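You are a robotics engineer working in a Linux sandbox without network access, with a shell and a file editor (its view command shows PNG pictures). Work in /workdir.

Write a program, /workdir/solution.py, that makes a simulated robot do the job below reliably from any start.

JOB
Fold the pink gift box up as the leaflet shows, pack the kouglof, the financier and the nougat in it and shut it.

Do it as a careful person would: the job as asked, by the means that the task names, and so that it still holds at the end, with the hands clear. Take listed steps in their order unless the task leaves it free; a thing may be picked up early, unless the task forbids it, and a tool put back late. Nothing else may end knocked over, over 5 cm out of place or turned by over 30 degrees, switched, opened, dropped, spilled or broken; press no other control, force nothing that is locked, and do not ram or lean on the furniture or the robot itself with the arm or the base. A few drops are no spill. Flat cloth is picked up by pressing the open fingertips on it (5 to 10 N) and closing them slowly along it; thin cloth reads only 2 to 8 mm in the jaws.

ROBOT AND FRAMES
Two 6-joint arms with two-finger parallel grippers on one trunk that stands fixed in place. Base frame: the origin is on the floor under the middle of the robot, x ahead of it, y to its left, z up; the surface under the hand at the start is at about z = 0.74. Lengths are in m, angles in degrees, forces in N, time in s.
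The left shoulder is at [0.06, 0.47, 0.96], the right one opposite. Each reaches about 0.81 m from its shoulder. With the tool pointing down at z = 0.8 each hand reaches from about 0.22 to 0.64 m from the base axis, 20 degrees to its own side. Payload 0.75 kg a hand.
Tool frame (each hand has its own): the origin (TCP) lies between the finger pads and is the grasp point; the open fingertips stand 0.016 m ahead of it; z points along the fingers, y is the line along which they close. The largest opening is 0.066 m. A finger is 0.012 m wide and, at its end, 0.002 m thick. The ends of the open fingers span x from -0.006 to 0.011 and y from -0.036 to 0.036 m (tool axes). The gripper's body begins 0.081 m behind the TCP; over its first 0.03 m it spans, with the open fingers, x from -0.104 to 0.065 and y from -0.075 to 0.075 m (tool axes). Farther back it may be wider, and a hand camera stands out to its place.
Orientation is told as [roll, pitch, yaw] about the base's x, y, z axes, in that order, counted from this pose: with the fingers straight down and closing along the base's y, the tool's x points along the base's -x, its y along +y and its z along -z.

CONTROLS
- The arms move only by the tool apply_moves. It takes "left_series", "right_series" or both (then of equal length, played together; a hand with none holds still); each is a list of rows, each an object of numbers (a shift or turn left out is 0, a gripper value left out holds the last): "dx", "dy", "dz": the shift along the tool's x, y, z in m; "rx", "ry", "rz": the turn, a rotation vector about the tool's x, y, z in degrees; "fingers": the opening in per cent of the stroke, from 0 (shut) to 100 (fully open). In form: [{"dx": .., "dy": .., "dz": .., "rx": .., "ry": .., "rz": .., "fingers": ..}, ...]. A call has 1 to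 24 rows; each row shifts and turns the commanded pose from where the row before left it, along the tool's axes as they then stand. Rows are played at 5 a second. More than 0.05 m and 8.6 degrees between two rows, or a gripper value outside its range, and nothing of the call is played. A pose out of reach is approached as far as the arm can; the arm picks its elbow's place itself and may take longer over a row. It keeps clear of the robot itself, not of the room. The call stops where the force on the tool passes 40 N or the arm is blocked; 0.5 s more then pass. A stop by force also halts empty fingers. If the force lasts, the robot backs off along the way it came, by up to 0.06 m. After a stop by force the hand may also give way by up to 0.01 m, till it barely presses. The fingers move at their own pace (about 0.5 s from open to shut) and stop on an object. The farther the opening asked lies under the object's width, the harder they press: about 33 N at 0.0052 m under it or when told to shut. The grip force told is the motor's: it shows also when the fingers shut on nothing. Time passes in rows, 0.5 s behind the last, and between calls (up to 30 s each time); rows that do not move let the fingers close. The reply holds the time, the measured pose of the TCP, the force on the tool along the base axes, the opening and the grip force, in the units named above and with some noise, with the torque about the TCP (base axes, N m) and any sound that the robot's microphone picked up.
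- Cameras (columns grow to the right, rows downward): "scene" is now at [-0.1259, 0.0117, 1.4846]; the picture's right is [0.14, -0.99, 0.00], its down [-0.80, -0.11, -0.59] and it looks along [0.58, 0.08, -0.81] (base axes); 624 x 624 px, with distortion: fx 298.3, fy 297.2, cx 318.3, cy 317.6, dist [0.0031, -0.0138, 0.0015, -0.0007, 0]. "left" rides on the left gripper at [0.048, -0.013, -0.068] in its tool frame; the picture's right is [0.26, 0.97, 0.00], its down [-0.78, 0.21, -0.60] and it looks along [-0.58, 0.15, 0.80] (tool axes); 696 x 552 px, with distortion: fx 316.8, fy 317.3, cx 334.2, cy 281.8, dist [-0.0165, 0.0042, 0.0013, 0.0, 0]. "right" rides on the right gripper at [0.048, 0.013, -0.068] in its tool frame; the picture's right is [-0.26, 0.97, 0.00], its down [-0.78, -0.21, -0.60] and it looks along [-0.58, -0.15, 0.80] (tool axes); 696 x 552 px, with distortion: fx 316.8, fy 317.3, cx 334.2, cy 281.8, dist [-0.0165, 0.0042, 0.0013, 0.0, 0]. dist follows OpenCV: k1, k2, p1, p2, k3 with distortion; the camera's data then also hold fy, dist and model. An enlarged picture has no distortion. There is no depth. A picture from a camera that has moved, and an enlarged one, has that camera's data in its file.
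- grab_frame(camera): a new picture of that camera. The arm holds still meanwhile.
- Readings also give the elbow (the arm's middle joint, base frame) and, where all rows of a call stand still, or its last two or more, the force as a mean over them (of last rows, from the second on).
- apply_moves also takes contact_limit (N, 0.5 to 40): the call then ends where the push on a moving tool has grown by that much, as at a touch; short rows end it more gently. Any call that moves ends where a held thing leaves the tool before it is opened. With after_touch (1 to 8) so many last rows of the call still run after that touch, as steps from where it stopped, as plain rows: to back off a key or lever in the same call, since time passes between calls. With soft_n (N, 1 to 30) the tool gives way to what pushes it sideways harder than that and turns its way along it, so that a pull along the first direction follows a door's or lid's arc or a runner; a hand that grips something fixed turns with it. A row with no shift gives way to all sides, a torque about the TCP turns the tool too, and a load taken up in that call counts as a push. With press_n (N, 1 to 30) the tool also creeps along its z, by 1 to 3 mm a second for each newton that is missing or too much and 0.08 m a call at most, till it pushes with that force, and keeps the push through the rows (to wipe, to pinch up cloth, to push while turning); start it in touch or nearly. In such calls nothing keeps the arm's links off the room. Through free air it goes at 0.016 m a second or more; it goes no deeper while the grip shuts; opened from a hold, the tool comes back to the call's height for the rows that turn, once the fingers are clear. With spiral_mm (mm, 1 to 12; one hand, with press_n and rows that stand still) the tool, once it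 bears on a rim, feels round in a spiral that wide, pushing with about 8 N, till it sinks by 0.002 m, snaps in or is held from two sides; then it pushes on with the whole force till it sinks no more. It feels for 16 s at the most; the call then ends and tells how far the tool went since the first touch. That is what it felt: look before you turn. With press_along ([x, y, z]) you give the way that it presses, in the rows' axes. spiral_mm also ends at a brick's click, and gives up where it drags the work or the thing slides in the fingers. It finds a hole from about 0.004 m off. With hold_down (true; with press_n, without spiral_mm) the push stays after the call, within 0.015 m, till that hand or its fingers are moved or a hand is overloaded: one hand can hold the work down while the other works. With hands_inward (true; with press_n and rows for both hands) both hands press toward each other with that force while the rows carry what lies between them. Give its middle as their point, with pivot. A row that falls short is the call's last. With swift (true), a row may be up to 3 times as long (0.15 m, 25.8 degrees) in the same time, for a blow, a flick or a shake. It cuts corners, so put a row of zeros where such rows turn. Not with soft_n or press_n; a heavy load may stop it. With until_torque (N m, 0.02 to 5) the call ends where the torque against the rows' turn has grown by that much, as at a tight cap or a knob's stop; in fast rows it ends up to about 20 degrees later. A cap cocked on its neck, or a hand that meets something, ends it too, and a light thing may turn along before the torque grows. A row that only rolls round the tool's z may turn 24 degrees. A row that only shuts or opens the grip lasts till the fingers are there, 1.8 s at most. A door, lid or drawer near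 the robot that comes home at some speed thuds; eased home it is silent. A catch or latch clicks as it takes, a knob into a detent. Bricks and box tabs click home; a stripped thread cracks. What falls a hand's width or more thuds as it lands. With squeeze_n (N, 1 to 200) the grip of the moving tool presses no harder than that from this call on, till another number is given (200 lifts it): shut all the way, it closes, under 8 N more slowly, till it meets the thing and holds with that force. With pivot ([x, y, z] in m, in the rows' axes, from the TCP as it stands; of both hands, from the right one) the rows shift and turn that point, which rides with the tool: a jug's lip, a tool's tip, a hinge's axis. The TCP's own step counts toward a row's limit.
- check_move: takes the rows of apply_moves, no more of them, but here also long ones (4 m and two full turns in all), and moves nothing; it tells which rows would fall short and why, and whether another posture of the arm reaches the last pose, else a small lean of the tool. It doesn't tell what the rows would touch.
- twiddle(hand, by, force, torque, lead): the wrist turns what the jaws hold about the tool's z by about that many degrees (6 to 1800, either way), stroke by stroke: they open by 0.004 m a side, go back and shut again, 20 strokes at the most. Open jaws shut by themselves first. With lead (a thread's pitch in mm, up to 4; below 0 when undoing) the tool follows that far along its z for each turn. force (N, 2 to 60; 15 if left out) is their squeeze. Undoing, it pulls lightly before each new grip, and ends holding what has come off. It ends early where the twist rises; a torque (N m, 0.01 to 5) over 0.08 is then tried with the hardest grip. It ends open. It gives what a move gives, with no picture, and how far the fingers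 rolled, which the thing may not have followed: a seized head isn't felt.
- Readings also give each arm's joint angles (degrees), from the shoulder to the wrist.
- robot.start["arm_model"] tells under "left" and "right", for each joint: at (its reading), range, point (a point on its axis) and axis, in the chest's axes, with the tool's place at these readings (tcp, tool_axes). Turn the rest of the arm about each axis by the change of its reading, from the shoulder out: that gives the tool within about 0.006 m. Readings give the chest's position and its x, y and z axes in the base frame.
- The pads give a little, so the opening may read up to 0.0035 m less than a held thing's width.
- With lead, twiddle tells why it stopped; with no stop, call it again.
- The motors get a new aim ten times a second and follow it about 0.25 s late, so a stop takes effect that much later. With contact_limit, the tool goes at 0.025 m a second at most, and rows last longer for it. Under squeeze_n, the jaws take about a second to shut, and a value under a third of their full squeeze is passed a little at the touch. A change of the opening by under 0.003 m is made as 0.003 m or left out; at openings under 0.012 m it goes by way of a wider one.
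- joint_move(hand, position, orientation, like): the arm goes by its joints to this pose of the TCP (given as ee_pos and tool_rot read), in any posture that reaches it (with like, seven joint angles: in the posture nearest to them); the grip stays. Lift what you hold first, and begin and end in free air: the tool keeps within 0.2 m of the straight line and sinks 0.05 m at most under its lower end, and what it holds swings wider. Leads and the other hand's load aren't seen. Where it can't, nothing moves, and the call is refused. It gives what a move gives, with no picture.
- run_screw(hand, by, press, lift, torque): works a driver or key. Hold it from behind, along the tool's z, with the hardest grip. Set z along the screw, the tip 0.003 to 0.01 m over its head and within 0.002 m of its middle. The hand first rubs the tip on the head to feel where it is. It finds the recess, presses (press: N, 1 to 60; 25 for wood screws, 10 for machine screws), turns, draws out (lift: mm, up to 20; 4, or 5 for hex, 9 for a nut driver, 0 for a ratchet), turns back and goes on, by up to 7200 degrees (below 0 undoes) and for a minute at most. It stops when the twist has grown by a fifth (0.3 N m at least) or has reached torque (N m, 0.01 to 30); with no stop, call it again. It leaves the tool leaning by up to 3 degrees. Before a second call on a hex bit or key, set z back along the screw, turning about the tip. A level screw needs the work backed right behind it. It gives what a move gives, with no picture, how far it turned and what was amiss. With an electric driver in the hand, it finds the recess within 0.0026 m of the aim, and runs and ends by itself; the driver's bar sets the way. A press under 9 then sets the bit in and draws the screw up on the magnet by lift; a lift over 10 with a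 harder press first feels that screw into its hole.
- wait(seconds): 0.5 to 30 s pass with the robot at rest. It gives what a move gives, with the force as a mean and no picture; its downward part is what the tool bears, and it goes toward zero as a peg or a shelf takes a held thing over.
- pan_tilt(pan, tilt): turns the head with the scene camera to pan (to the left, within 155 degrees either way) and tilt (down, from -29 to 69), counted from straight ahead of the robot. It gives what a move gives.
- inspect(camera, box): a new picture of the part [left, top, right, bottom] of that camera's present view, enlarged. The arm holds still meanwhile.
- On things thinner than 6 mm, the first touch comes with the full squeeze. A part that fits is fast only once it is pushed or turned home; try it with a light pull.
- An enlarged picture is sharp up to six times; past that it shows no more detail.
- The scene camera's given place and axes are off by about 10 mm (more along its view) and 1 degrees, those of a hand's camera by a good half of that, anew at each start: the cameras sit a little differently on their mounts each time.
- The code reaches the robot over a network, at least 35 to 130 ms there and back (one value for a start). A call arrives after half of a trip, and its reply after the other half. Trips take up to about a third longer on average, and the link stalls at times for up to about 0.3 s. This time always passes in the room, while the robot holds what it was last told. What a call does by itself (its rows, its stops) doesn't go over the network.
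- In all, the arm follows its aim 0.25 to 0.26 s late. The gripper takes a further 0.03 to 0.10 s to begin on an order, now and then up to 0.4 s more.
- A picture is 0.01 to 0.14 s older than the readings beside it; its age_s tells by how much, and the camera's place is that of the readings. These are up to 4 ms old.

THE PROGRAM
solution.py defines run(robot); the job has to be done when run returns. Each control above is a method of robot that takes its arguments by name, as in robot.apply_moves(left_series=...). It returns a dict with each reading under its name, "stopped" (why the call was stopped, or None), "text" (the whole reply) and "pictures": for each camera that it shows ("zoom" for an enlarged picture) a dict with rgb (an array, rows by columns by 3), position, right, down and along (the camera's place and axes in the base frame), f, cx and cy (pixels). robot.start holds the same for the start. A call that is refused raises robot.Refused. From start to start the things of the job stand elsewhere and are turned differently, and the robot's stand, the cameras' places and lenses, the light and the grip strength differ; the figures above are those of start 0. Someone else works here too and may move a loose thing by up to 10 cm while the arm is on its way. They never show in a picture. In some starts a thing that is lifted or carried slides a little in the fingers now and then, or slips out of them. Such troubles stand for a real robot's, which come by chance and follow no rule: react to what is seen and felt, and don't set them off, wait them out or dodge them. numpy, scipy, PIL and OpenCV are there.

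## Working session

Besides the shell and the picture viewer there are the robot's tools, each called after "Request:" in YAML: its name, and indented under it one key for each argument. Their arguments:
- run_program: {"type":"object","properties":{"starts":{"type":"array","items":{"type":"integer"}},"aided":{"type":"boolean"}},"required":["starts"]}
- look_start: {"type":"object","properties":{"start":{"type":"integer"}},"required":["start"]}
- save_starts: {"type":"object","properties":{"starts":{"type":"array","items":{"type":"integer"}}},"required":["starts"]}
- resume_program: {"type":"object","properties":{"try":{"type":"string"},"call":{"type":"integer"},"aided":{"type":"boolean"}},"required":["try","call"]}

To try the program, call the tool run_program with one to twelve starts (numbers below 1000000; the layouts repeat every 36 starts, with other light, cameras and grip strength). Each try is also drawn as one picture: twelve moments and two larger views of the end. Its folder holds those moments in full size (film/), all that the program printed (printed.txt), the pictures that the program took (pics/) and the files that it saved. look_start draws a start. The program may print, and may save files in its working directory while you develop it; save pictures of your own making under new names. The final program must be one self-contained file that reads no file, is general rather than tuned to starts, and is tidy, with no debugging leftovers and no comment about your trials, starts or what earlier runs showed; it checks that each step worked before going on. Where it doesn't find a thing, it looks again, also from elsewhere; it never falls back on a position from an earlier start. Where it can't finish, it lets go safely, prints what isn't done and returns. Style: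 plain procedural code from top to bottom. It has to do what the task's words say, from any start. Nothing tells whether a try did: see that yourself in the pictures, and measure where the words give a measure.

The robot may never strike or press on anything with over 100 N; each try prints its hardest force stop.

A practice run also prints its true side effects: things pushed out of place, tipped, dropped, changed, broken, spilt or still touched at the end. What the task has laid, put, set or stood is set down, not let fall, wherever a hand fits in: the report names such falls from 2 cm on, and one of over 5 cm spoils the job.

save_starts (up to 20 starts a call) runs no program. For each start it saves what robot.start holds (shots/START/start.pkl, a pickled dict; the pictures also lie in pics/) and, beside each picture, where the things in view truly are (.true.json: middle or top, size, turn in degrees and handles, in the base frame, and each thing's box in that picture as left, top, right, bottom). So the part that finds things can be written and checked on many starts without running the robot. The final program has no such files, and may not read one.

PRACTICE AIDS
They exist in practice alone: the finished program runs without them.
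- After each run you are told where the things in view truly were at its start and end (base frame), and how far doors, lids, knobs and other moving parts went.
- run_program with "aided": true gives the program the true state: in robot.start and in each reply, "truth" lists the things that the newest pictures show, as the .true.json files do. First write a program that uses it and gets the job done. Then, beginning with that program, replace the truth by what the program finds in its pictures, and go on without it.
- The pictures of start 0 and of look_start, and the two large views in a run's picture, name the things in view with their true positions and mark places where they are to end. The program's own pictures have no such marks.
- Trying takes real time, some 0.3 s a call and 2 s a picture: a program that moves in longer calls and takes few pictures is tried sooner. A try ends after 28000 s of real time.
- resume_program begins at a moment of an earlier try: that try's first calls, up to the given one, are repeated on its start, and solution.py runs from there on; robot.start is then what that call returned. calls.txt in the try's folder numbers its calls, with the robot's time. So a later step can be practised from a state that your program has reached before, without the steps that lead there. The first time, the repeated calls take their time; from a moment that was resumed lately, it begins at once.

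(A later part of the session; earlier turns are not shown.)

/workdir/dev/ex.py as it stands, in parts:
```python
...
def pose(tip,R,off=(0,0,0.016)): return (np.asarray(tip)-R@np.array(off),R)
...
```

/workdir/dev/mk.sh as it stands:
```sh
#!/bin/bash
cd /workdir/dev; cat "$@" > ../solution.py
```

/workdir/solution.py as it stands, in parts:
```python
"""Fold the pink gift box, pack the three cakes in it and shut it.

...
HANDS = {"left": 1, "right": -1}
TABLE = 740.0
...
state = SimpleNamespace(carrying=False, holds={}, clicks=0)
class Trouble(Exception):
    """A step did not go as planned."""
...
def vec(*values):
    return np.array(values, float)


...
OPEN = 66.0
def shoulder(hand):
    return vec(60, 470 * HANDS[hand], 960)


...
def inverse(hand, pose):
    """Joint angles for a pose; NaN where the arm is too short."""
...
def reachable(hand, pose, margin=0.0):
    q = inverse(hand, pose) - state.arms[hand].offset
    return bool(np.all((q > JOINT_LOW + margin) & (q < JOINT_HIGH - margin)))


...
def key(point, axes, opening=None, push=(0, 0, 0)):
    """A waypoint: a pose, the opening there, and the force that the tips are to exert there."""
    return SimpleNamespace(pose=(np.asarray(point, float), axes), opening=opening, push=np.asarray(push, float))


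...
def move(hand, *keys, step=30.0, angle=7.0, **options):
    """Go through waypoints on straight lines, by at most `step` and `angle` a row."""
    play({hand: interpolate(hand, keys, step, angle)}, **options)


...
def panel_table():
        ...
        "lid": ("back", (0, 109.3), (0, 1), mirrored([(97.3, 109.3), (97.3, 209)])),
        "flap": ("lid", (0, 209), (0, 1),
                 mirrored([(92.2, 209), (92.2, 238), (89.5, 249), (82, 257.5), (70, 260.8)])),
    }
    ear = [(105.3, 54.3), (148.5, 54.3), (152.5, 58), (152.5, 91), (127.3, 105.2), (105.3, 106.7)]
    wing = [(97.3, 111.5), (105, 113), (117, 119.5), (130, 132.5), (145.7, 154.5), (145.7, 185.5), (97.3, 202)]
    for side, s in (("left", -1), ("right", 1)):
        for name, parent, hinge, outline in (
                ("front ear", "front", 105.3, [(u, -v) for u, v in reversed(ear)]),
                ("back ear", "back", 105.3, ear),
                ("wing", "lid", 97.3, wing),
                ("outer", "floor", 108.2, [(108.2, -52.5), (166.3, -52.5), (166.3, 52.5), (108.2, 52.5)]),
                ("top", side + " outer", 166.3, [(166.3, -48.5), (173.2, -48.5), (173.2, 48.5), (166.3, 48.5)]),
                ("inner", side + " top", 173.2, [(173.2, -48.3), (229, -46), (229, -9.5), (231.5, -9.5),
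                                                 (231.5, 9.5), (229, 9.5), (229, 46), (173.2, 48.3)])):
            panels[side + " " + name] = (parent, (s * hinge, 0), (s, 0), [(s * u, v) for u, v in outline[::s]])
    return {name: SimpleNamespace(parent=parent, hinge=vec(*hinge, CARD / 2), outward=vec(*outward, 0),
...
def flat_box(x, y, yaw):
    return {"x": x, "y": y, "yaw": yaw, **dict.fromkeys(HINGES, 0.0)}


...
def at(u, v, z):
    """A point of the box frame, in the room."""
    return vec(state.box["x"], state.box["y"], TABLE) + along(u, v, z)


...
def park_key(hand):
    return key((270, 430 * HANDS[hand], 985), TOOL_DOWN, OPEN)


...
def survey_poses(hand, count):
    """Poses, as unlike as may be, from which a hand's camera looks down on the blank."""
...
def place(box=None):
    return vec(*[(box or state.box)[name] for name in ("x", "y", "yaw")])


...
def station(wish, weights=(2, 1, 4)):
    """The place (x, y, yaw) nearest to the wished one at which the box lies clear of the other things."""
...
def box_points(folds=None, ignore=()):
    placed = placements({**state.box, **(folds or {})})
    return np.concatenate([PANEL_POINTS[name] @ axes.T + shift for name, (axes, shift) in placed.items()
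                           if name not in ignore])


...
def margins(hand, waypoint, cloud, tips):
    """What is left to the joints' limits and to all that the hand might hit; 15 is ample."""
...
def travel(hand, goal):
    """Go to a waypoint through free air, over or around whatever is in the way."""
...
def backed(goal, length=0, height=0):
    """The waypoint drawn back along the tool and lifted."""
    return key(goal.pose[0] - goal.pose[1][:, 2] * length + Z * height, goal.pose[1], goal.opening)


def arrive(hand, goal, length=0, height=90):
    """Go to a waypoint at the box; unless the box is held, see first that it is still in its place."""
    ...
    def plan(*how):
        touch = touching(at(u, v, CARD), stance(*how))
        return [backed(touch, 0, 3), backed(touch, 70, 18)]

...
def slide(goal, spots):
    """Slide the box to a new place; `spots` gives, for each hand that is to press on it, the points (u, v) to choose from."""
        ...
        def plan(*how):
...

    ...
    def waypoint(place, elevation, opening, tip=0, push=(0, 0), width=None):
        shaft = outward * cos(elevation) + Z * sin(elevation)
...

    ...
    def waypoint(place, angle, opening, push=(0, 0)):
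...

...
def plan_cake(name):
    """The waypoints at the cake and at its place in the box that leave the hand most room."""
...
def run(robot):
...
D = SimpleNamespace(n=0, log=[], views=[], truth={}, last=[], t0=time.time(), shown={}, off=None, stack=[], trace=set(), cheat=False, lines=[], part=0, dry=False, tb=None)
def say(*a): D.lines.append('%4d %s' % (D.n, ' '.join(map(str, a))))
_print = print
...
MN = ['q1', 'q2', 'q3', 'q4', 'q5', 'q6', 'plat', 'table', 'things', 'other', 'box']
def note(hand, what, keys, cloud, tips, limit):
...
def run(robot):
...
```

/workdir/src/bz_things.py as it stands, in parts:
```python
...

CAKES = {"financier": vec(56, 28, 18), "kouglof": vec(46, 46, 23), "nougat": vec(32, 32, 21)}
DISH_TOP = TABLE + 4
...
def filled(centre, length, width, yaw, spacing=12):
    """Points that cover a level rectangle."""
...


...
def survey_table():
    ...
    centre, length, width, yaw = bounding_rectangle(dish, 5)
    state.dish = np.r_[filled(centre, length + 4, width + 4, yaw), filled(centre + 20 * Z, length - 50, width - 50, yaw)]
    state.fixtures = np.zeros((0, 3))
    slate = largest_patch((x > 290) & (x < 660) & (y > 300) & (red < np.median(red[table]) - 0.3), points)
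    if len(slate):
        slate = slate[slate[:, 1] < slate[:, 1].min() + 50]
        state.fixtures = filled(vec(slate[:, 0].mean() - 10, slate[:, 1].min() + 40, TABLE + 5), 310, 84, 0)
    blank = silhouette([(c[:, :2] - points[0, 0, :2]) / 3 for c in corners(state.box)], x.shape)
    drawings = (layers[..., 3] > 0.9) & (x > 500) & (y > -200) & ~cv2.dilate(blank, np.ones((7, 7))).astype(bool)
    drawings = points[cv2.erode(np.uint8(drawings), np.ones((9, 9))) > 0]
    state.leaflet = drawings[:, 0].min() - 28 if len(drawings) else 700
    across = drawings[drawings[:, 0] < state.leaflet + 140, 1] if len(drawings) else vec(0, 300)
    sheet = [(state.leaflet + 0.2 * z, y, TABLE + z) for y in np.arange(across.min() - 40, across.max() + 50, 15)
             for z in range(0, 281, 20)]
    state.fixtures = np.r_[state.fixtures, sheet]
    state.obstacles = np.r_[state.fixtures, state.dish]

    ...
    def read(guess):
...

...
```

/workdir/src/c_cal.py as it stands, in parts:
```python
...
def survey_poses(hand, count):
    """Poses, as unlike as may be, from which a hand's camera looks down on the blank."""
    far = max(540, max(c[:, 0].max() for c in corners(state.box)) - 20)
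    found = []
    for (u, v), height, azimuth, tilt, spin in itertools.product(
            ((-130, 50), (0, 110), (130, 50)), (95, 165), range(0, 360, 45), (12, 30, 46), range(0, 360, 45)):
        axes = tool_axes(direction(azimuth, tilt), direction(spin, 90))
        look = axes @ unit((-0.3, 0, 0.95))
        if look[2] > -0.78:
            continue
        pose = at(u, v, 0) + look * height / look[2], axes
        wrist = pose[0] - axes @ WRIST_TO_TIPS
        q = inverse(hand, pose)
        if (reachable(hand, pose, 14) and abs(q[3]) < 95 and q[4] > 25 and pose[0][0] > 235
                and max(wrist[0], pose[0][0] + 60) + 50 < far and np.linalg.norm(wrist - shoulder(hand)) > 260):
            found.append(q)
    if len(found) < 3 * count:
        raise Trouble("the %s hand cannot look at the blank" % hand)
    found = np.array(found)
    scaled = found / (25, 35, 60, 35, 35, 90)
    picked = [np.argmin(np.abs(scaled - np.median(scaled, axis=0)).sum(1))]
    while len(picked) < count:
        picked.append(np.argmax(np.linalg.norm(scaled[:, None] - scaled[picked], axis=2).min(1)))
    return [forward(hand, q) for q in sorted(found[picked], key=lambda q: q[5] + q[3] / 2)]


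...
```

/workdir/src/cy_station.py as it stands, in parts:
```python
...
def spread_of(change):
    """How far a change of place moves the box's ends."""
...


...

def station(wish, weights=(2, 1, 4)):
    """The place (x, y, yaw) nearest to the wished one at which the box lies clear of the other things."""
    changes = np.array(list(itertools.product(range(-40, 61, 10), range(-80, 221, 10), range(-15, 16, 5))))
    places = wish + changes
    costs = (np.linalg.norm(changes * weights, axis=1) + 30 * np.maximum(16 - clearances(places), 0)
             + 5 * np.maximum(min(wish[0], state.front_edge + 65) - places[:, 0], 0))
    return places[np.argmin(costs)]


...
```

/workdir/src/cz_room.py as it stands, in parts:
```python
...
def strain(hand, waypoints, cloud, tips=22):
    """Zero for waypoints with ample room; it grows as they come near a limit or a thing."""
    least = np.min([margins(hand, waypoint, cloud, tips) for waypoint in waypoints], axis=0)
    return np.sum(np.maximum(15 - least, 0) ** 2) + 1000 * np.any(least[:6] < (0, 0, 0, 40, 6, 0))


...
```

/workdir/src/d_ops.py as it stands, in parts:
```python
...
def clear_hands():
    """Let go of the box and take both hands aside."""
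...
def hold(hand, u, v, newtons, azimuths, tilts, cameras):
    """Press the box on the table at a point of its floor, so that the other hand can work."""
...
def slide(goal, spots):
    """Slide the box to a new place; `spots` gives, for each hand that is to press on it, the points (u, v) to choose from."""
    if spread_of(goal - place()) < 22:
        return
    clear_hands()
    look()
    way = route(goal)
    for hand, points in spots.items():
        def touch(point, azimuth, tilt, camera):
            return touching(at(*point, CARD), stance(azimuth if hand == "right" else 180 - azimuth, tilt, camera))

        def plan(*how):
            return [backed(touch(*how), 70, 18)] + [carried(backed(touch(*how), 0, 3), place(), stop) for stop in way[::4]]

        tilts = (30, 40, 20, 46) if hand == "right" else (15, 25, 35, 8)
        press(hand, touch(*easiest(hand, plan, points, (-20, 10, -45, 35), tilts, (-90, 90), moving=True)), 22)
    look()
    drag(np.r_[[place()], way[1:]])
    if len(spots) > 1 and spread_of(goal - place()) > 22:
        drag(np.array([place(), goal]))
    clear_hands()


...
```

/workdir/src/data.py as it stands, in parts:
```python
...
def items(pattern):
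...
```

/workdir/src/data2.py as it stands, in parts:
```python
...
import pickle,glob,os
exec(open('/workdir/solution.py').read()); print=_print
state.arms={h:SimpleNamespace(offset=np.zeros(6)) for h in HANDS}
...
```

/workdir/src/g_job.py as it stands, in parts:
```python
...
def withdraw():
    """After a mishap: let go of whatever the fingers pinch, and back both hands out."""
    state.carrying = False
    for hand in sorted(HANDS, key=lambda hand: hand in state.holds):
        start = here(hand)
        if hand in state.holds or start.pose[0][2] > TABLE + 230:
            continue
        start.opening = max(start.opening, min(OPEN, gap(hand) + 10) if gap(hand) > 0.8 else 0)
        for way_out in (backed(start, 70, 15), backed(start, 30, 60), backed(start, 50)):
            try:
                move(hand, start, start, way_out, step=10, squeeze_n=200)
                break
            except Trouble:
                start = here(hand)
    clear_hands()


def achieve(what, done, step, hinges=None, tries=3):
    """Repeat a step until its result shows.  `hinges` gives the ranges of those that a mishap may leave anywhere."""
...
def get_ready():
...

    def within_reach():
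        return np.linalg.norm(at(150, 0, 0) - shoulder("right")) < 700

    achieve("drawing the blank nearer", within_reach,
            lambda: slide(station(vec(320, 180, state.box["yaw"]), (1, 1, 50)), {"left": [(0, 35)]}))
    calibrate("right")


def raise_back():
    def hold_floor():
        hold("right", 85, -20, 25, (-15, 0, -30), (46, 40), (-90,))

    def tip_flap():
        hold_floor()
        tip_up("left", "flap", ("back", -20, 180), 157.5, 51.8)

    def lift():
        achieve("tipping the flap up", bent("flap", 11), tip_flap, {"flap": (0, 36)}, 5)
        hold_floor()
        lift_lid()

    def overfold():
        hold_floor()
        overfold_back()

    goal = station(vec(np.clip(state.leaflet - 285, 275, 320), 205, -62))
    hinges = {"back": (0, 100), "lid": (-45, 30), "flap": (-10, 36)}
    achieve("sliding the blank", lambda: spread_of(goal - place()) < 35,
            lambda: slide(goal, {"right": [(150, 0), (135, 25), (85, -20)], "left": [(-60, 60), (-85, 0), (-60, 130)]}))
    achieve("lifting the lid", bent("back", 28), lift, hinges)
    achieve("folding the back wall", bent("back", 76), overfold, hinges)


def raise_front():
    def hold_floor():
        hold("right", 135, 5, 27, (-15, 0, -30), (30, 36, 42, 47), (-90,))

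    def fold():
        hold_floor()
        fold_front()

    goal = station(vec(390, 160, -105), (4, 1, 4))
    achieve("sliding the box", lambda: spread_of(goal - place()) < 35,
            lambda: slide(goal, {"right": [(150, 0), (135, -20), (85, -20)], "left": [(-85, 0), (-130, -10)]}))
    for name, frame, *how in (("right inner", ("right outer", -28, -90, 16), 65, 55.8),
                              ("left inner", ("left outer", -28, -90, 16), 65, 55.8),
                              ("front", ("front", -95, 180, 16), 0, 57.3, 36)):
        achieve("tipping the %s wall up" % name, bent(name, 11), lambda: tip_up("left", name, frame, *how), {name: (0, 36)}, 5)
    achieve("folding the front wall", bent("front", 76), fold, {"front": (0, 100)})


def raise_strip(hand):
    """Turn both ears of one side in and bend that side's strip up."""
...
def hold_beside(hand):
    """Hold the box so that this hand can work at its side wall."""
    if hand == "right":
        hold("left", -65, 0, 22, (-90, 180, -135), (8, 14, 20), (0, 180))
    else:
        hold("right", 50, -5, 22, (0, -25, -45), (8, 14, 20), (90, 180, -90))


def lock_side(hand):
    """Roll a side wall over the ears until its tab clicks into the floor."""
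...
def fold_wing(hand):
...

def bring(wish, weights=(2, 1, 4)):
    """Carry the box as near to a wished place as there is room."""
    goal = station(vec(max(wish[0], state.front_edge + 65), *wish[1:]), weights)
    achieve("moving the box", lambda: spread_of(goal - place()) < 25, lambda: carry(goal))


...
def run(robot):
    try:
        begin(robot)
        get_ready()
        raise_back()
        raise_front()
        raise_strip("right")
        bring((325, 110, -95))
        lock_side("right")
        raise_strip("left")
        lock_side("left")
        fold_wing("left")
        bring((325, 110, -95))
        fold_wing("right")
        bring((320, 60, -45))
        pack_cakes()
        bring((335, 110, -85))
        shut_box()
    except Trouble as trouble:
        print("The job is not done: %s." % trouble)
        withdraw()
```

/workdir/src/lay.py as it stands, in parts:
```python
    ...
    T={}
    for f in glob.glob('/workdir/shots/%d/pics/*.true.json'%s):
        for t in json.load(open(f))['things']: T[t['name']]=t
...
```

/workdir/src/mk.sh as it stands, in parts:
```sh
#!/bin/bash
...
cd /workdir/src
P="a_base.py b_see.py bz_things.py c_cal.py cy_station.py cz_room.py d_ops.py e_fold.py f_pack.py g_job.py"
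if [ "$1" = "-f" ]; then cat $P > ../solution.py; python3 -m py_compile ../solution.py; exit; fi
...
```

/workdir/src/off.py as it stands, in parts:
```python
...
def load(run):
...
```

```bash
cd /workdir/src; python3 - <<'E'
s=open('bz_things.py').read()
s=s.replace("(x > 500) & (y > -200) & ~","(x > 500) & (y > -200) & (y < slate[:, 1].min(initial=600) - 30)\n    drawings &= ~")
open('bz_things.py','w').write(s)
E
cat > dry.py <<'E'
# kinematic dry run of ../solution.py over layouts.  usage: dry.py "starts"
import sys,os,json,glob
os.chdir('/tmp'); exec(open('/workdir/solution.py').read())
def layout(s):
    T={}
    for f in glob.glob('/workdir/shots/%d/pics/*.true.json'%s):
        for t in json.load(open(f))['things']: T[t['name']]=t
    return T
SLATE={0:(435,670),1:(485,470),2:(435,450),3:(485,620),4:(435,520),5:(535,520),6:(435,490),7:(385,520),8:(535,550),9:(435,620),10:(385,520),11:(485,620),12:(435,520),13:(535,670),14:(435,570),15:(435,620),16:(485,670),17:(385,520),18:(435,670),19:(435,670)}
def fplay(paths,**o):
    for h,rows in paths.items():
        for r in rows:
            if not reachable(h,r.pose): raise Trouble('%s unreachable %s in %s q %s'%(h,np.round(r.pose[0]),D.stack,np.round(inverse(h,r.pose))))
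        a=state.arms[h]; a.aim,a.push,a.opening=r.pose,r.push,r.opening
        if D.stack and _inspect.stack(0)[2].function=='move':
            m=np.min([margins(h,k,None,22) for k in rows[::2]],axis=0); bad=' '.join('%s %.0f'%(n,v) for n,v in zip(MN,m) if v<1 and n!='table')
            if bad: say('    move',h[0],_inspect.stack(0)[3].function,bad)
_play=fplay; nop=lambda *a,**k:None
actual=lambda h:state.arms[h].aim; force=lambda h:-state.arms[h].push; settle=insist=look=_rest=nop; D.dry=True
gap=lambda h:{'pack':50}.get(D.stack[-1] if D.stack else '',3)
def lean(h,n,drop=0): move(h,key(state.arms[h].aim[0]-Z*drop,state.arms[h].aim[1],None,Z*(2-n)))
def level(h,w,r): arrive(h,w((r,8),86,OPEN,1)); return 87,0
_sc=scoop
def scoop(*a):
    global gap
    g=gap; gap=lambda h:60
    try:_sc(*a)
    finally: gap=g
_ch=click_home
def click_home(h): _ch(h); state.clicks+=1
def begin(r): state.arms={h:SimpleNamespace(offset=np.zeros(6),aim=park_key(h).pose,opening=OPEN,push=np.zeros(3)) for h in HANDS}; state.holds={}; state.carrying=False; state.reading={}
def calibrate(h):
    if h=='left': b=T['pink gift box']; state.box=flat_box(b['centre'][0]*1000,b['centre'][1]*1000,b['yaw'])
    survey_poses(h,8)
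def survey_table():
    f=T['financier']; c=vec(*f['centre'][:2],0)*1000+Z*745; sx,sy=SLATE[S]
    state.dish=np.r_[filled(c,118,270,f['yaw']),filled(c+20*Z,64,216,f['yaw'])]; state.leaflet=sx+190
    state.fixtures=np.r_[filled(vec(sx,sy-52,745),310,84,0),[(state.leaflet+.2*z,y,TABLE+z) for y in range(sy-680,sy-200,15) for z in range(0,281,20)]]; state.obstacles=np.r_[state.fixtures,state.dish]
def find_cake(n):
    return state.cakes.setdefault(n,SimpleNamespace(foot=vec(*T[n]['centre'][:2],0)*1000+Z*DISH_TOP,yaw=T[n]['yaw']))
def hover_over(n):
    a,b=plan_cake(n); c=box_points(); note('right','take tilt %.0f'%np.degrees(np.arccos(-a.pose[1][2,2])),[a],c,12,5); note('right','give',[b],c,12,3); travel('right',backed(a,0,50)); return a,b
print=lambda *a:say('PRINT',*a)
for S in eval(sys.argv[1]):
    T=layout(S)
    if 'slate platter' in T: SLATE[S]=tuple(int(round(x*1000)) for x in T['slate platter']['centre'][:2])
    D.lines=[]; D.stack=[]; t0=time.time(); run(None); out=[]; op=''
    for l in D.lines:
        l=' '.join(l.split()[1:]); w=l.split()[0]
        if w in('slide','carry'): out.append(w[0]+l[l.index('['):].replace('.','').replace(' ',',')); op=w
        elif w in('plan','move') or w=='PRINT' and 'END' not in l:
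            x='%s:%s'%(op,l.replace('plan ','') if os.environ.get('V') or w!='plan' else l.split()[1]+('T' if 'travel' in l else '')+l.split('|')[1])
            if x not in out: out.append(x)
        elif w not in('pressed','grip','==','PRINT'): op=l.replace('left','l').replace('right','r').replace(' ','.')
    _print(S,*out,'(%.0fs)'%(time.time()-t0),sep=' ; ',flush=True)
E
./mk.sh; (python3 dry.py "[8,0,10]" > /tmp/d1.txt 2>&1 &  python3 dry.py "[13,16,19]" > /tmp/d2.txt 2>&1; wait); cat /tmp/d1.txt /tmp/d2.txt
```

```text
8 ; s[320,205,-62] ; s[,390,160,-105] ; c[331,110,-95] ; roll_over.r:r q6 3 box -0 ; roll_over.r:PRINT While locking the right wall: right unreachable [320. 22. 804.] in ['roll_over'] q [ 55. 33. 102. 71. 21. 177.]. ; withdraw:PRINT NOT DONE stage 6 locking the right wall did not work ; (16s)
0 ; s[320,205,-62] ; slide:move r arrive plat -1 ; s[,390,180,-115] ; fold_ear.r.back:PRINT While folding the right back ear: right unreachable [358. 70. 764.] in ['fold_ear'] q [ 62. 45. 86. -8. 11. -178.]. ; withdraw:PRINT NOT DONE stage 4 folding the right back ear did not work ; (14s)
10 ; s[290,185,-62] ; lift_lid:move l arrive things -3 ; lift_lid:move l lift_lid things -3 ; overfold_back:move l overfold_back things -0 ; s[,390,160,-105] ; slide:l box -9 ; slide:move l clear_hands things 0 ; c[325,110,-95] ; roll_over.r:r q6 4 box -0 ; roll_over.r:PRINT While locking the right wall: right unreachable [313. 22. 804.] in ['roll_over'] q [ 56. 33. 103. 72. 20. 176.]. ; withdraw:PRINT NOT DONE stage 6 locking the right wall did not work ; (14s)
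13 ; s[340,220,-52] ; s[340,220,-52] ; s[340,220,-52] ; slide:PRINT NOT DONE stage 1 drawing the blank nearer did not work ; (2s)
16 ; s[320,250,-92] ; s[320,205,-62] ; s[,390,230,-105] ; c[334,140,-95] ; roll_over.r:r box -10 ; roll_over.l:l other 0 ; roll_over.l:PRINT While locking the left wall: left unreachable [335. 235. 775.] in ['roll_over'] q [ 34. 16. 132. 38. 20. 176.]. ; withdraw:PRINT NOT DONE stage 8 locking the left wall did not work ; (20s)
19 ; s[320,215,-62] ; slide:r plat 4 ; s[,400,250,-105] ; c[325,140,-90] ; c[330,110,-40] ; c[335,140,-85] ; (24s)
```

```bash
cd /workdir/src; python3 - <<'E'
def sub(f,a,b):
    s=open(f).read(); assert a in s,(f,a); open(f,'w').write(s.replace(a,b))
sub('cz_room.py','''    return np.sum(np.maximum(15 - least, 0) ** 2) + 1000 * np.any(least[:6] < (0, 0, 0, 40, 6, 0))
''','''    jumps = np.diff([inverse(hand, waypoint.pose) for waypoint in waypoints], axis=0)
    return (np.sum(np.maximum(15 - least, 0) ** 2)
            + 1000 * (np.any(least[:6] < (0, 0, 0, 40, 6, 0)) or np.any(np.abs(jumps) > 140)))
''')
sub('g_job.py','''
    def within_reach():
        return np.linalg.norm(at(150, 0, 0) - shoulder("right")) < 700

    achieve("drawing the blank nearer", within_reach,
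            lambda: slide(station(vec(320, 180, state.box["yaw"]), (1, 1, 50)), {"left": [(0, 35)]}))
''','''    if np.hypot(*(at(150, 0, 0) - shoulder("right"))[:2]) > 660:
        goal = station(vec(310, 180, state.box["yaw"]), (1, 1, 50))
        achieve("drawing the blank nearer", lambda: np.hypot(*(goal - place())[:2]) < 30, lambda: slide(goal, {"left": [(0, 35)]}))
''')
E
cat > smap.py <<'E'
# strain map of an op over box poses. usage: smap.py "op call;..." xs ys yaws ["folds dict"]
import sys,os
os.chdir('/tmp'); exec(open('/workdir/solution.py').read()); print=_print
class Done(Exception): pass
def easiest(hand,plan,*choices,ignore=(),folds=None):
    cloud=box_points(folds,ignore); o=list(itertools.product(*choices))
    s=[strain(hand,plan(*x),cloud)+8*i/len(o) for i,x in enumerate(o)]; i=int(np.argmin(s))
    m=np.min([margins(hand,k,cloud,22) for k in plan(*o[i])],axis=0); j=int(np.argmin(m))
    raise Done('%s%s%.0f%s'%('!'*bool(s[i]>1000),MN[j],m[j],str(o[i]).replace(' ','') if os.environ.get('V') else ''))
D.dry=True
state.arms={h:SimpleNamespace(offset=np.zeros(6),aim=park_key(h).pose) for h in HANDS}; state.obstacles=np.array([[2000,0,0.]])
TRAY=dict(front=89,back=89,lid=-25,flap=14,**{s+p:a for s in HANDS for p,a in((' outer',90),(' top',88),(' inner',92),(' front ear',89),(' back ear',89))})
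xs,ys,ws=[eval(a) for a in sys.argv[2:5]]; F=eval(sys.argv[5]) if len(sys.argv)>5 else TRAY
for op in sys.argv[1].split(';'):
  print(op,ws)
  for x in xs:
    for y in ys:
        r=[]
        for w in ws:
            state.box={**flat_box(x,y,w),**F}
            try: exec(op)
            except Done as e: r.append(str(e))
        print('  ',x,y,*['%-7s'%s for s in r])
E
./mk.sh; V=1 python3 smap.py "roll_over('right');roll_over('left')" "(320,350)" "(110,160)" "(-75,-85,-95,-105,-115)"; python3 smap.py "crease_top('right');crease_top('left');click_home('right')" "(320,350)" "(110,160)" "(-75,-85,-95,-105,-115)"
```

```text
roll_over('right') (-75, -85, -95, -105, -115)
   320 110 box6(-90,8,0) box6(-90,8,0) box-16(-90,0,0) !box-3(90,0,0) !box-16(90,-8,0)
   320 160 box6(-90,8,0) box6(-90,8,0) !box-16(-90,0,0) !box-3(90,0,0) !plat-26(90,8,0)
   350 110 box6(-90,8,0) box6(-90,8,0) box-16(-90,0,0) !box4(-90,16,0) plat-11(90,16,0)
   350 160 box4(-90,16,0) box4(-90,16,0) q24(-90,8,0) !box4(-90,16,0) !q2-4(90,8,0)
roll_over('left') (-75, -85, -95, -105, -115)
   320 110 box-16(-90,0,0) box6(-90,8,0) box6(-90,8,0) box6(-90,8,0) box6(-90,8,0)
   320 160 box-16(-90,0,0) box6(-90,8,0) box6(-90,8,0) box6(-90,8,0) box6(-90,8,0)
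   350 110 box-16(-90,0,0) box6(-90,8,0) box6(-90,8,0) box6(-90,8,0) box6(-90,8,0)
   350 160 box-16(-90,0,0) box6(-90,8,0) box6(-90,8,0) box6(-90,8,0) box6(-90,8,0)
crease_top('right') (-75, -85, -95, -105, -115)
   320 110 table22 q517    q517    box10   !plat-12
   320 160 table22 q515    q515    box10   !plat-12
   350 110 table22 q520    q519    box10   !q59   
   350 160 q217    q218    q615    q67     !q57   
crease_top('left') (-75, -85, -95, -105, -115)
   320 110 plat10  q515    q520    q526    other28
   320 160 plat10  q515    q520    q526    other28
   350 110 q520    q517    q523    other28 other28
   350 160 q320    q517    q523    other28 other28
click_home('right') (-75, -85, -95, -105, -115)
   320 110 other28 other28 other28 other28 other28
   320 160 q227    other28 other28 other28 q227   
   350 110 other28 other28 other28 other28 other28
   350 160 q218    q223    q225    q224    q220   
```

```bash
cd /workdir/src; python3 - <<'E'
def sub(f,a,b):
    s=open(f).read(); assert a in s,(f,a); open(f,'w').write(s.replace(a,b))
sub('g_job.py','''        bring((325, 110, -95))
        lock_side("right")
        raise_strip("left")
        lock_side("left")
        fold_wing("left")
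        bring((325, 110, -95))
''','''        bring((330, 110, -81))
        lock_side("right")
        bring((330, 110, -97))
        raise_strip("left")
        lock_side("left")
        fold_wing("left")
''')
sub('g_job.py','def bring(wish, weights=(2, 1, 4)):','def bring(wish, weights=(2, 1, 12)):')
sub('g_job.py','bring((320, 60, -45))','bring((320, 60, -45), (2, 1, 2))')
sub('g_job.py','state.leaflet - 285','state.leaflet - 295')
sub('g_job.py','lambda: spread_of(goal - place()) < 25, lambda: carry','lambda: spread_of(goal - place()) < 15, lambda: carry')
sub('f_pack.py','''    if spread_of(goal - place()) < 22:
        return
''','')
sub('d_ops.py','''    if spread_of(goal - place()) < 22:
        return
    clear_hands()''','    clear_hands()')
E
./mk.sh; (python3 dry.py "range(0,10)" > /tmp/d1.txt 2>&1 &  python3 dry.py "range(10,20)" > /tmp/d2.txt 2>&1; wait); cat /tmp/d1.txt /tmp/d2.txt | sed 's/ ; / /g; s/\[,/[/g'
```

```text
0 s[320,205,-62] slide:move r arrive plat -1 s[390,180,-115] fold_ear.r.back:r box 5 c[330,120,-81] crease_top.r:r things 1 crease_top.r:move r crease_top things 1 roll_over.r:r other -20 c[330,110,-97] carry:rT other -3 c[320,80,-45] c[335,110,-85] (30s)
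1 lift_lid:PRINT While lifting the lid: left unreachable [466. 182. 880.] in ['lift_lid'] q [nan nan nan nan nan nan]. withdraw:PRINT NOT DONE stage 2 lifting the lid did not work (2s)
2 s[320,125,-62] s[390,110,-110] fold_ear.r.back:r box 3 c[330,110,-81] roll_over.r:r other -20 c[330,110,-97] carry:rT other -3 c[320,60,-45] c[335,110,-85] (30s)
3 s[320,205,-62] s[390,210,-105] c[330,110,-81] roll_over.r:r other -20 c[330,110,-97] carry:rT other -3 c[320,90,-45] c[335,110,-85] (31s)
4 :PRINT NOT DONE stage 1 the right hand cannot look at the blank (0s)
5 s[320,195,-62] s[390,160,-105] c[330,110,-81] roll_over.r:r other -20 c[330,110,-97] carry:rT other -3 c[327,60,-45] c[335,110,-85] (30s)
6 s[320,165,-62] s[390,140,-105] c[330,110,-81] roll_over.r:r other -20 c[330,110,-97] carry:rT other -3 c[320,60,-45] c[335,110,-85] (30s)
7 s[280,195,-62] slide:r plat -30 slide:move r arrive plat -23 slide:move r lean plat -30 s[390,160,-105] slide:l plat -3 box -9 slide:move l arrive plat -2 slide:move l lean plat -3 slide:move l clear_hands things 0 c[330,110,-81] crease_top.r:r things 4 roll_over.r:r other -20 c[330,110,-97] carry:rT other -3 c[320,60,-45] c[335,110,-85] (28s)
8 s[320,205,-62] s[390,160,-105] c[331,110,-81] roll_over.r:r other -20 c[331,110,-97] carry:rT other -3 c[331,60,-45] c[335,110,-85] (26s)
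9 s[320,205,-62] slide:r plat -2 slide:r q2 1 slide:move r arrive plat -5 slide:move r lean plat -2 slide:move r clear_hands q2 1 s[390,190,-105] c[330,110,-81] crease_top.r:r other 5 roll_over.r:r other -20 c[330,110,-97] carry:rT other -3 c[320,70,-45] c[335,110,-85] (29s)
10 s[280,195,-62] s[390,160,-105] slide:l plat -3 box -9 slide:move l arrive plat -2 slide:move l lean plat -3 slide:move l clear_hands things 0 c[330,110,-81] roll_over.r:r other -20 c[330,110,-97] carry:rT other -3 c[320,60,-45] c[335,110,-85] (29s)
11 s[320,205,-62] s[390,160,-105] c[330,110,-81] roll_over.r:r other -20 c[330,110,-97] carry:rT other -3 c[320,60,-45] c[335,110,-85] (29s)
12 s[320,195,-62] s[390,160,-105] c[330,110,-81] roll_over.r:r other -20 c[330,110,-97] carry:rT other -3 c[320,60,-45] c[335,110,-85] (31s)
13 s[310,230,-52] slide:PRINT NOT DONE stage 1 the right hand cannot look at the blank (1s)
14 s[320,205,-62] s[390,160,-105] c[330,110,-81] roll_over.r:r other -20 c[330,110,-97] carry:rT other -3 c[320,60,-45] c[335,110,-85] (30s)
15 s[310,210,-62] s[390,210,-110] slide:l plat -3 slide:move l arrive plat -2 slide:move l lean plat -3 c[330,120,-81] roll_over.r:r other -20 c[330,110,-97] carry:rT other -3 c[320,90,-40] c[335,110,-85] (32s)
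16 s[310,250,-92] s[320,205,-62] s[390,230,-105] c[334,160,-81] c[334,130,-97] c[334,80,-30] c[335,130,-85] (29s)
17 s[280,195,-62] slide:r plat -28 slide:move r arrive plat -23 slide:move r lean plat -29 s[390,160,-105] slide:l plat -3 box -9 slide:move l arrive plat -2 slide:move l lean plat -3 slide:move l clear_hands things 0 c[330,110,-81] crease_top.r:r other 5 roll_over.r:r other -20 c[330,110,-97] carry:rT other -3 c[320,60,-45] c[335,110,-85] (27s)
18 s[320,225,-62] s[390,240,-105] c[330,160,-81] crease_top.r:r things 1 roll_over.r:r other -20 c[330,120,-97] carry:rT other -3 c[320,100,-30] c[335,130,-85] (29s)
19 s[320,215,-62] slide:r plat 4 s[400,250,-105] c[320,140,-81] crease_top.r:r things 5 roll_over.r:r other -20 c[330,140,-97] carry:rT other -3 roll_over.l:l other 1 c[330,90,-30] pack.nougat:r box -3 c[335,140,-85] (29s)
```

```bash
cd /workdir/src; python3 - <<'E'
def sub(f,a,b):
    s=open(f).read(); assert a in s,(f,a); open(f,'w').write(s.replace(a,b))
sub('g_job.py','275, 320), 205, -62))','275, 320), 205, -62), (2, 1, 15))')
sub('c_cal.py','((-130, 50), (0, 110), (130, 50))','((-130, 50), (0, 110), (130, 50), (-150, -30), (150, -30))')
sub('g_job.py','"right": [(150, 0), (135, 25), (85, -20)], "left": [(-60, 60), (-85, 0), (-60, 130)]','"right": [(150, 0), (125, 75), (85, -20), (70, 130)], "left": [(-60, 60), (-85, 0), (-60, 130)]')
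sub('g_job.py','"left": [(-85, 0), (-130, -10)]','"left": [(-85, 0), (-55, -15)]')
sub('d_ops.py','else (15, 25, 35, 8)','else (15, 25, 5)')
sub('g_job.py','hold("left", -65, 0, 22, (-90, 180, -135), (8, 14, 20), (0, 180))','hold("left", -65, 0, 22, (180, -135), (14, 8, 20), (180, -90))')
E
./mk.sh; (V=1 python3 dry.py "[1,4,7,15,17]" > /tmp/d1.txt 2>&1 &  V=1 python3 dry.py "[13,10,9,18,19]" > /tmp/d2.txt 2>&1; wait); cat /tmp/d1.txt /tmp/d2.txt | sed 's/ ; / /g; s/\[,/[/g'
```

```text
1 s[320,145,-62] s[390,130,-110] fold_ear.r.back:r (25,25,46,270) | box 3 c[330,110,-81] roll_over.r:r (-90,8,0) | other -9 c[330,110,-97] c[320,60,-45] c[335,110,-85] (25s)
4 s[320,195,-62] s[390,160,-105] c[330,110,-81] roll_over.r:r (-90,8,0) | other -9 c[330,110,-97] c[320,60,-45] c[335,110,-85] (28s)
7 s[280,195,-62] slide:r ((125,75),-45,30,-90) | plat -19 slide:move r arrive plat -18 slide:move r lean plat -19 s[390,160,-105] slide:l ((-55,-15),-45,5,90) | plat -5 slide:move l lean plat -6 c[330,110,-81] roll_over.r:r (-90,8,0) | other -9 c[330,110,-97] c[320,60,-45] c[335,110,-85] (26s)
15 s[310,210,-62] s[390,210,-110] c[330,120,-81] roll_over.r:r (-90,8,0) | other -9 c[330,110,-97] c[320,90,-40] c[335,110,-85] (23s)
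17 s[280,195,-62] slide:r ((125,75),-45,30,-90) | plat -12 slide:move r arrive plat -14 slide:move r lean plat -12 s[390,160,-105] slide:l ((-55,-15),-45,5,90) | plat -5 slide:move l lean plat -6 c[330,110,-81] roll_over.r:r (-90,8,0) | other -9 c[330,110,-97] c[320,60,-45] c[335,110,-85] (25s)
13 s[310,230,-52] s[320,245,-62] s[390,180,-115] fold_ear.r.back:r (25,50,38,315) | box 5 c[353,150,-81] crease_top.r:r (90,8,-90) | other 3 roll_over.r:r (-90,8,0) | other -9 c[343,120,-97] c[343,120,-55] pack.financier:r give | q2 2 box -5 c[343,130,-85] (25s)
10 s[280,195,-62] s[390,160,-105] slide:l ((-55,-15),-45,5,90) | plat -5 slide:move l lean plat -6 c[330,110,-81] roll_over.r:r (-90,8,0) | other -9 c[330,110,-97] c[320,60,-45] c[335,110,-85] (26s)
9 s[320,205,-62] slide:r ((150,0),-20,20,90) | plat -8 slide:r moving | plat -3 slide:move r lean plat -9 s[390,190,-105] c[330,110,-81] roll_over.r:r (-90,8,0) | other -9 c[330,110,-97] c[320,70,-45] c[335,110,-85] (26s)
18 s[320,225,-62] s[390,240,-105] c[330,160,-81] crease_top.r:r (90,8,60) | things 3 other 1 roll_over.r:r (-90,8,0) | other -15 c[330,120,-97] c[320,100,-30] c[335,130,-85] (24s)
19 s[320,215,-62] slide:r ((150,0),-20,30,-90) | plat -1 slide:move r arrive plat -5 slide:move r lean plat -1 s[400,250,-105] c[320,140,-81] crease_top.r:r (-90,16,-60) | other 4 roll_over.r:r (-90,8,0) | other -15 c[330,140,-97] roll_over.l:l (-90,8,0) | other 1 c[330,90,-30] pack.nougat:r give | box -3 c[335,140,-85] (24s)
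```

```bash
cd /workdir/src; python3 - <<'E'
def sub(f,a,b):
    s=open(f).read(); assert a in s,(f,a); open(f,'w').write(s.replace(a,b))
sub('g_job.py','''    if np.hypot(*(at(150, 0, 0) - shoulder("right"))[:2]) > 660:
''','''    if np.hypot(*(at(150, 0, 0) - shoulder("right"))[:2]) > 660 or at(150, 0, 0)[0] < 240 > state.box["x"] - 50:
''')
sub('g_job.py','"left": [(-85, 0), (-55, -15)]','"left": [(-85, 0), (-30, -5)]')
sub('g_job.py','hold("left", -65, 0, 22, (180, -135), (14, 8, 20), (180, -90))','hold("left", -65, -10, 22, (-135, -90, 180), (14, 8, 20), (0, 45, 90, -45))')
sub('g_job.py','bring((320, 60, -45), (2, 1, 2))','bring((315, 50, -42), (1.5, 1.5, 1.5), 35)')
sub('g_job.py','''def bring(wish, weights=(2, 1, 12)):''','''def bring(wish, weights=(2, 1, 12), brink=65):''')
sub('g_job.py','''state.front_edge + 65), *wish[1:]), weights)''','''state.front_edge + brink), *wish[1:]), weights, brink)''')
sub('cy_station.py','def station(wish, weights=(2, 1, 4)):','def station(wish, weights, brink=65):')
sub('cy_station.py','state.front_edge + 65','state.front_edge + brink')
sub('cy_station.py','''the box lies clear of the other things."""''','''the box lies clear of the other things.

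    Its middle keeps `brink` behind where the blank first lay, since the table may end there.
    """''')
E
./mk.sh; (V=1 python3 dry.py "[0,3,7,16,17]" > /tmp/d1.txt 2>&1 &  V=1 python3 dry.py "[13,10,9,18,19]" > /tmp/d2.txt 2>&1; wait); cat /tmp/d1.txt /tmp/d2.txt | sed 's/ ; / /g; s/\[,/[/g'
```

```text
0 s[320,205,-62] slide:move r arrive plat -1 s[390,180,-115] fold_ear.r.back:r (25,50,38,315) | box 5 c[330,120,-81] c[330,110,-97] c[305,70,-52] pack.financier:r give | plat 0 pack.financier:move r pack plat 0 c[335,110,-85] (28s)
3 s[320,205,-62] s[390,210,-105] c[330,110,-81] c[330,110,-97] c[315,80,-32] c[335,110,-85] (25s)
7 s[290,180,-112] s[280,195,-62] s[390,160,-105] c[330,110,-81] c[330,110,-97] c[315,50,-42] c[335,110,-85] (27s)
16 s[310,250,-92] s[320,205,-62] s[390,230,-105] c[334,160,-81] c[334,130,-97] c[315,80,-27] pack.nougat:r give | box -1 c[335,130,-85] (25s)
17 s[290,180,-117] s[280,195,-62] slide:r ((125,75),-45,30,-90) | plat 4 s[390,160,-105] c[330,110,-81] c[330,110,-97] c[315,50,-42] c[335,110,-85] (26s)
13 s[310,230,-52] s[320,245,-62] s[390,180,-115] fold_ear.r.back:r (25,50,38,315) | box 5 c[353,150,-81] c[343,120,-97] c[315,100,-42] c[343,130,-85] (28s)
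10 s[280,195,-62] s[390,160,-105] c[330,110,-81] c[330,110,-97] c[315,50,-42] c[335,110,-85] (25s)
9 s[310,190,-94] s[320,205,-62] s[390,190,-105] c[330,110,-81] c[330,110,-97] c[315,60,-32] pack.financier:r give | box -1 c[335,110,-85] (26s)
18 s[320,225,-62] s[390,240,-105] c[330,160,-81] c[330,120,-97] c[315,100,-27] c[335,130,-85] (24s)
19 s[320,215,-62] slide:r ((150,0),-20,30,-90) | plat -1 slide:move r arrive plat -5 slide:move r lean plat -1 s[400,250,-105] c[320,140,-81] c[330,140,-97] roll_over.l:l (-90,8,0) | other 1 c[325,90,-27] pack.nougat:r give | box -1 c[335,140,-85] (25s)
```

```bash
cd /workdir/src; sed -i 's/ or at(150, 0, 0)\[0\] < 240 > state.box\["x"\] - 50:/ or at(150, 0, 0)[0] < 240:/' g_job.py; ./mk.sh "D.cheat=True; D.trace={'lift_lid','roll_over','crease_top','shut_lid'}"
```

```text
(no output)
```

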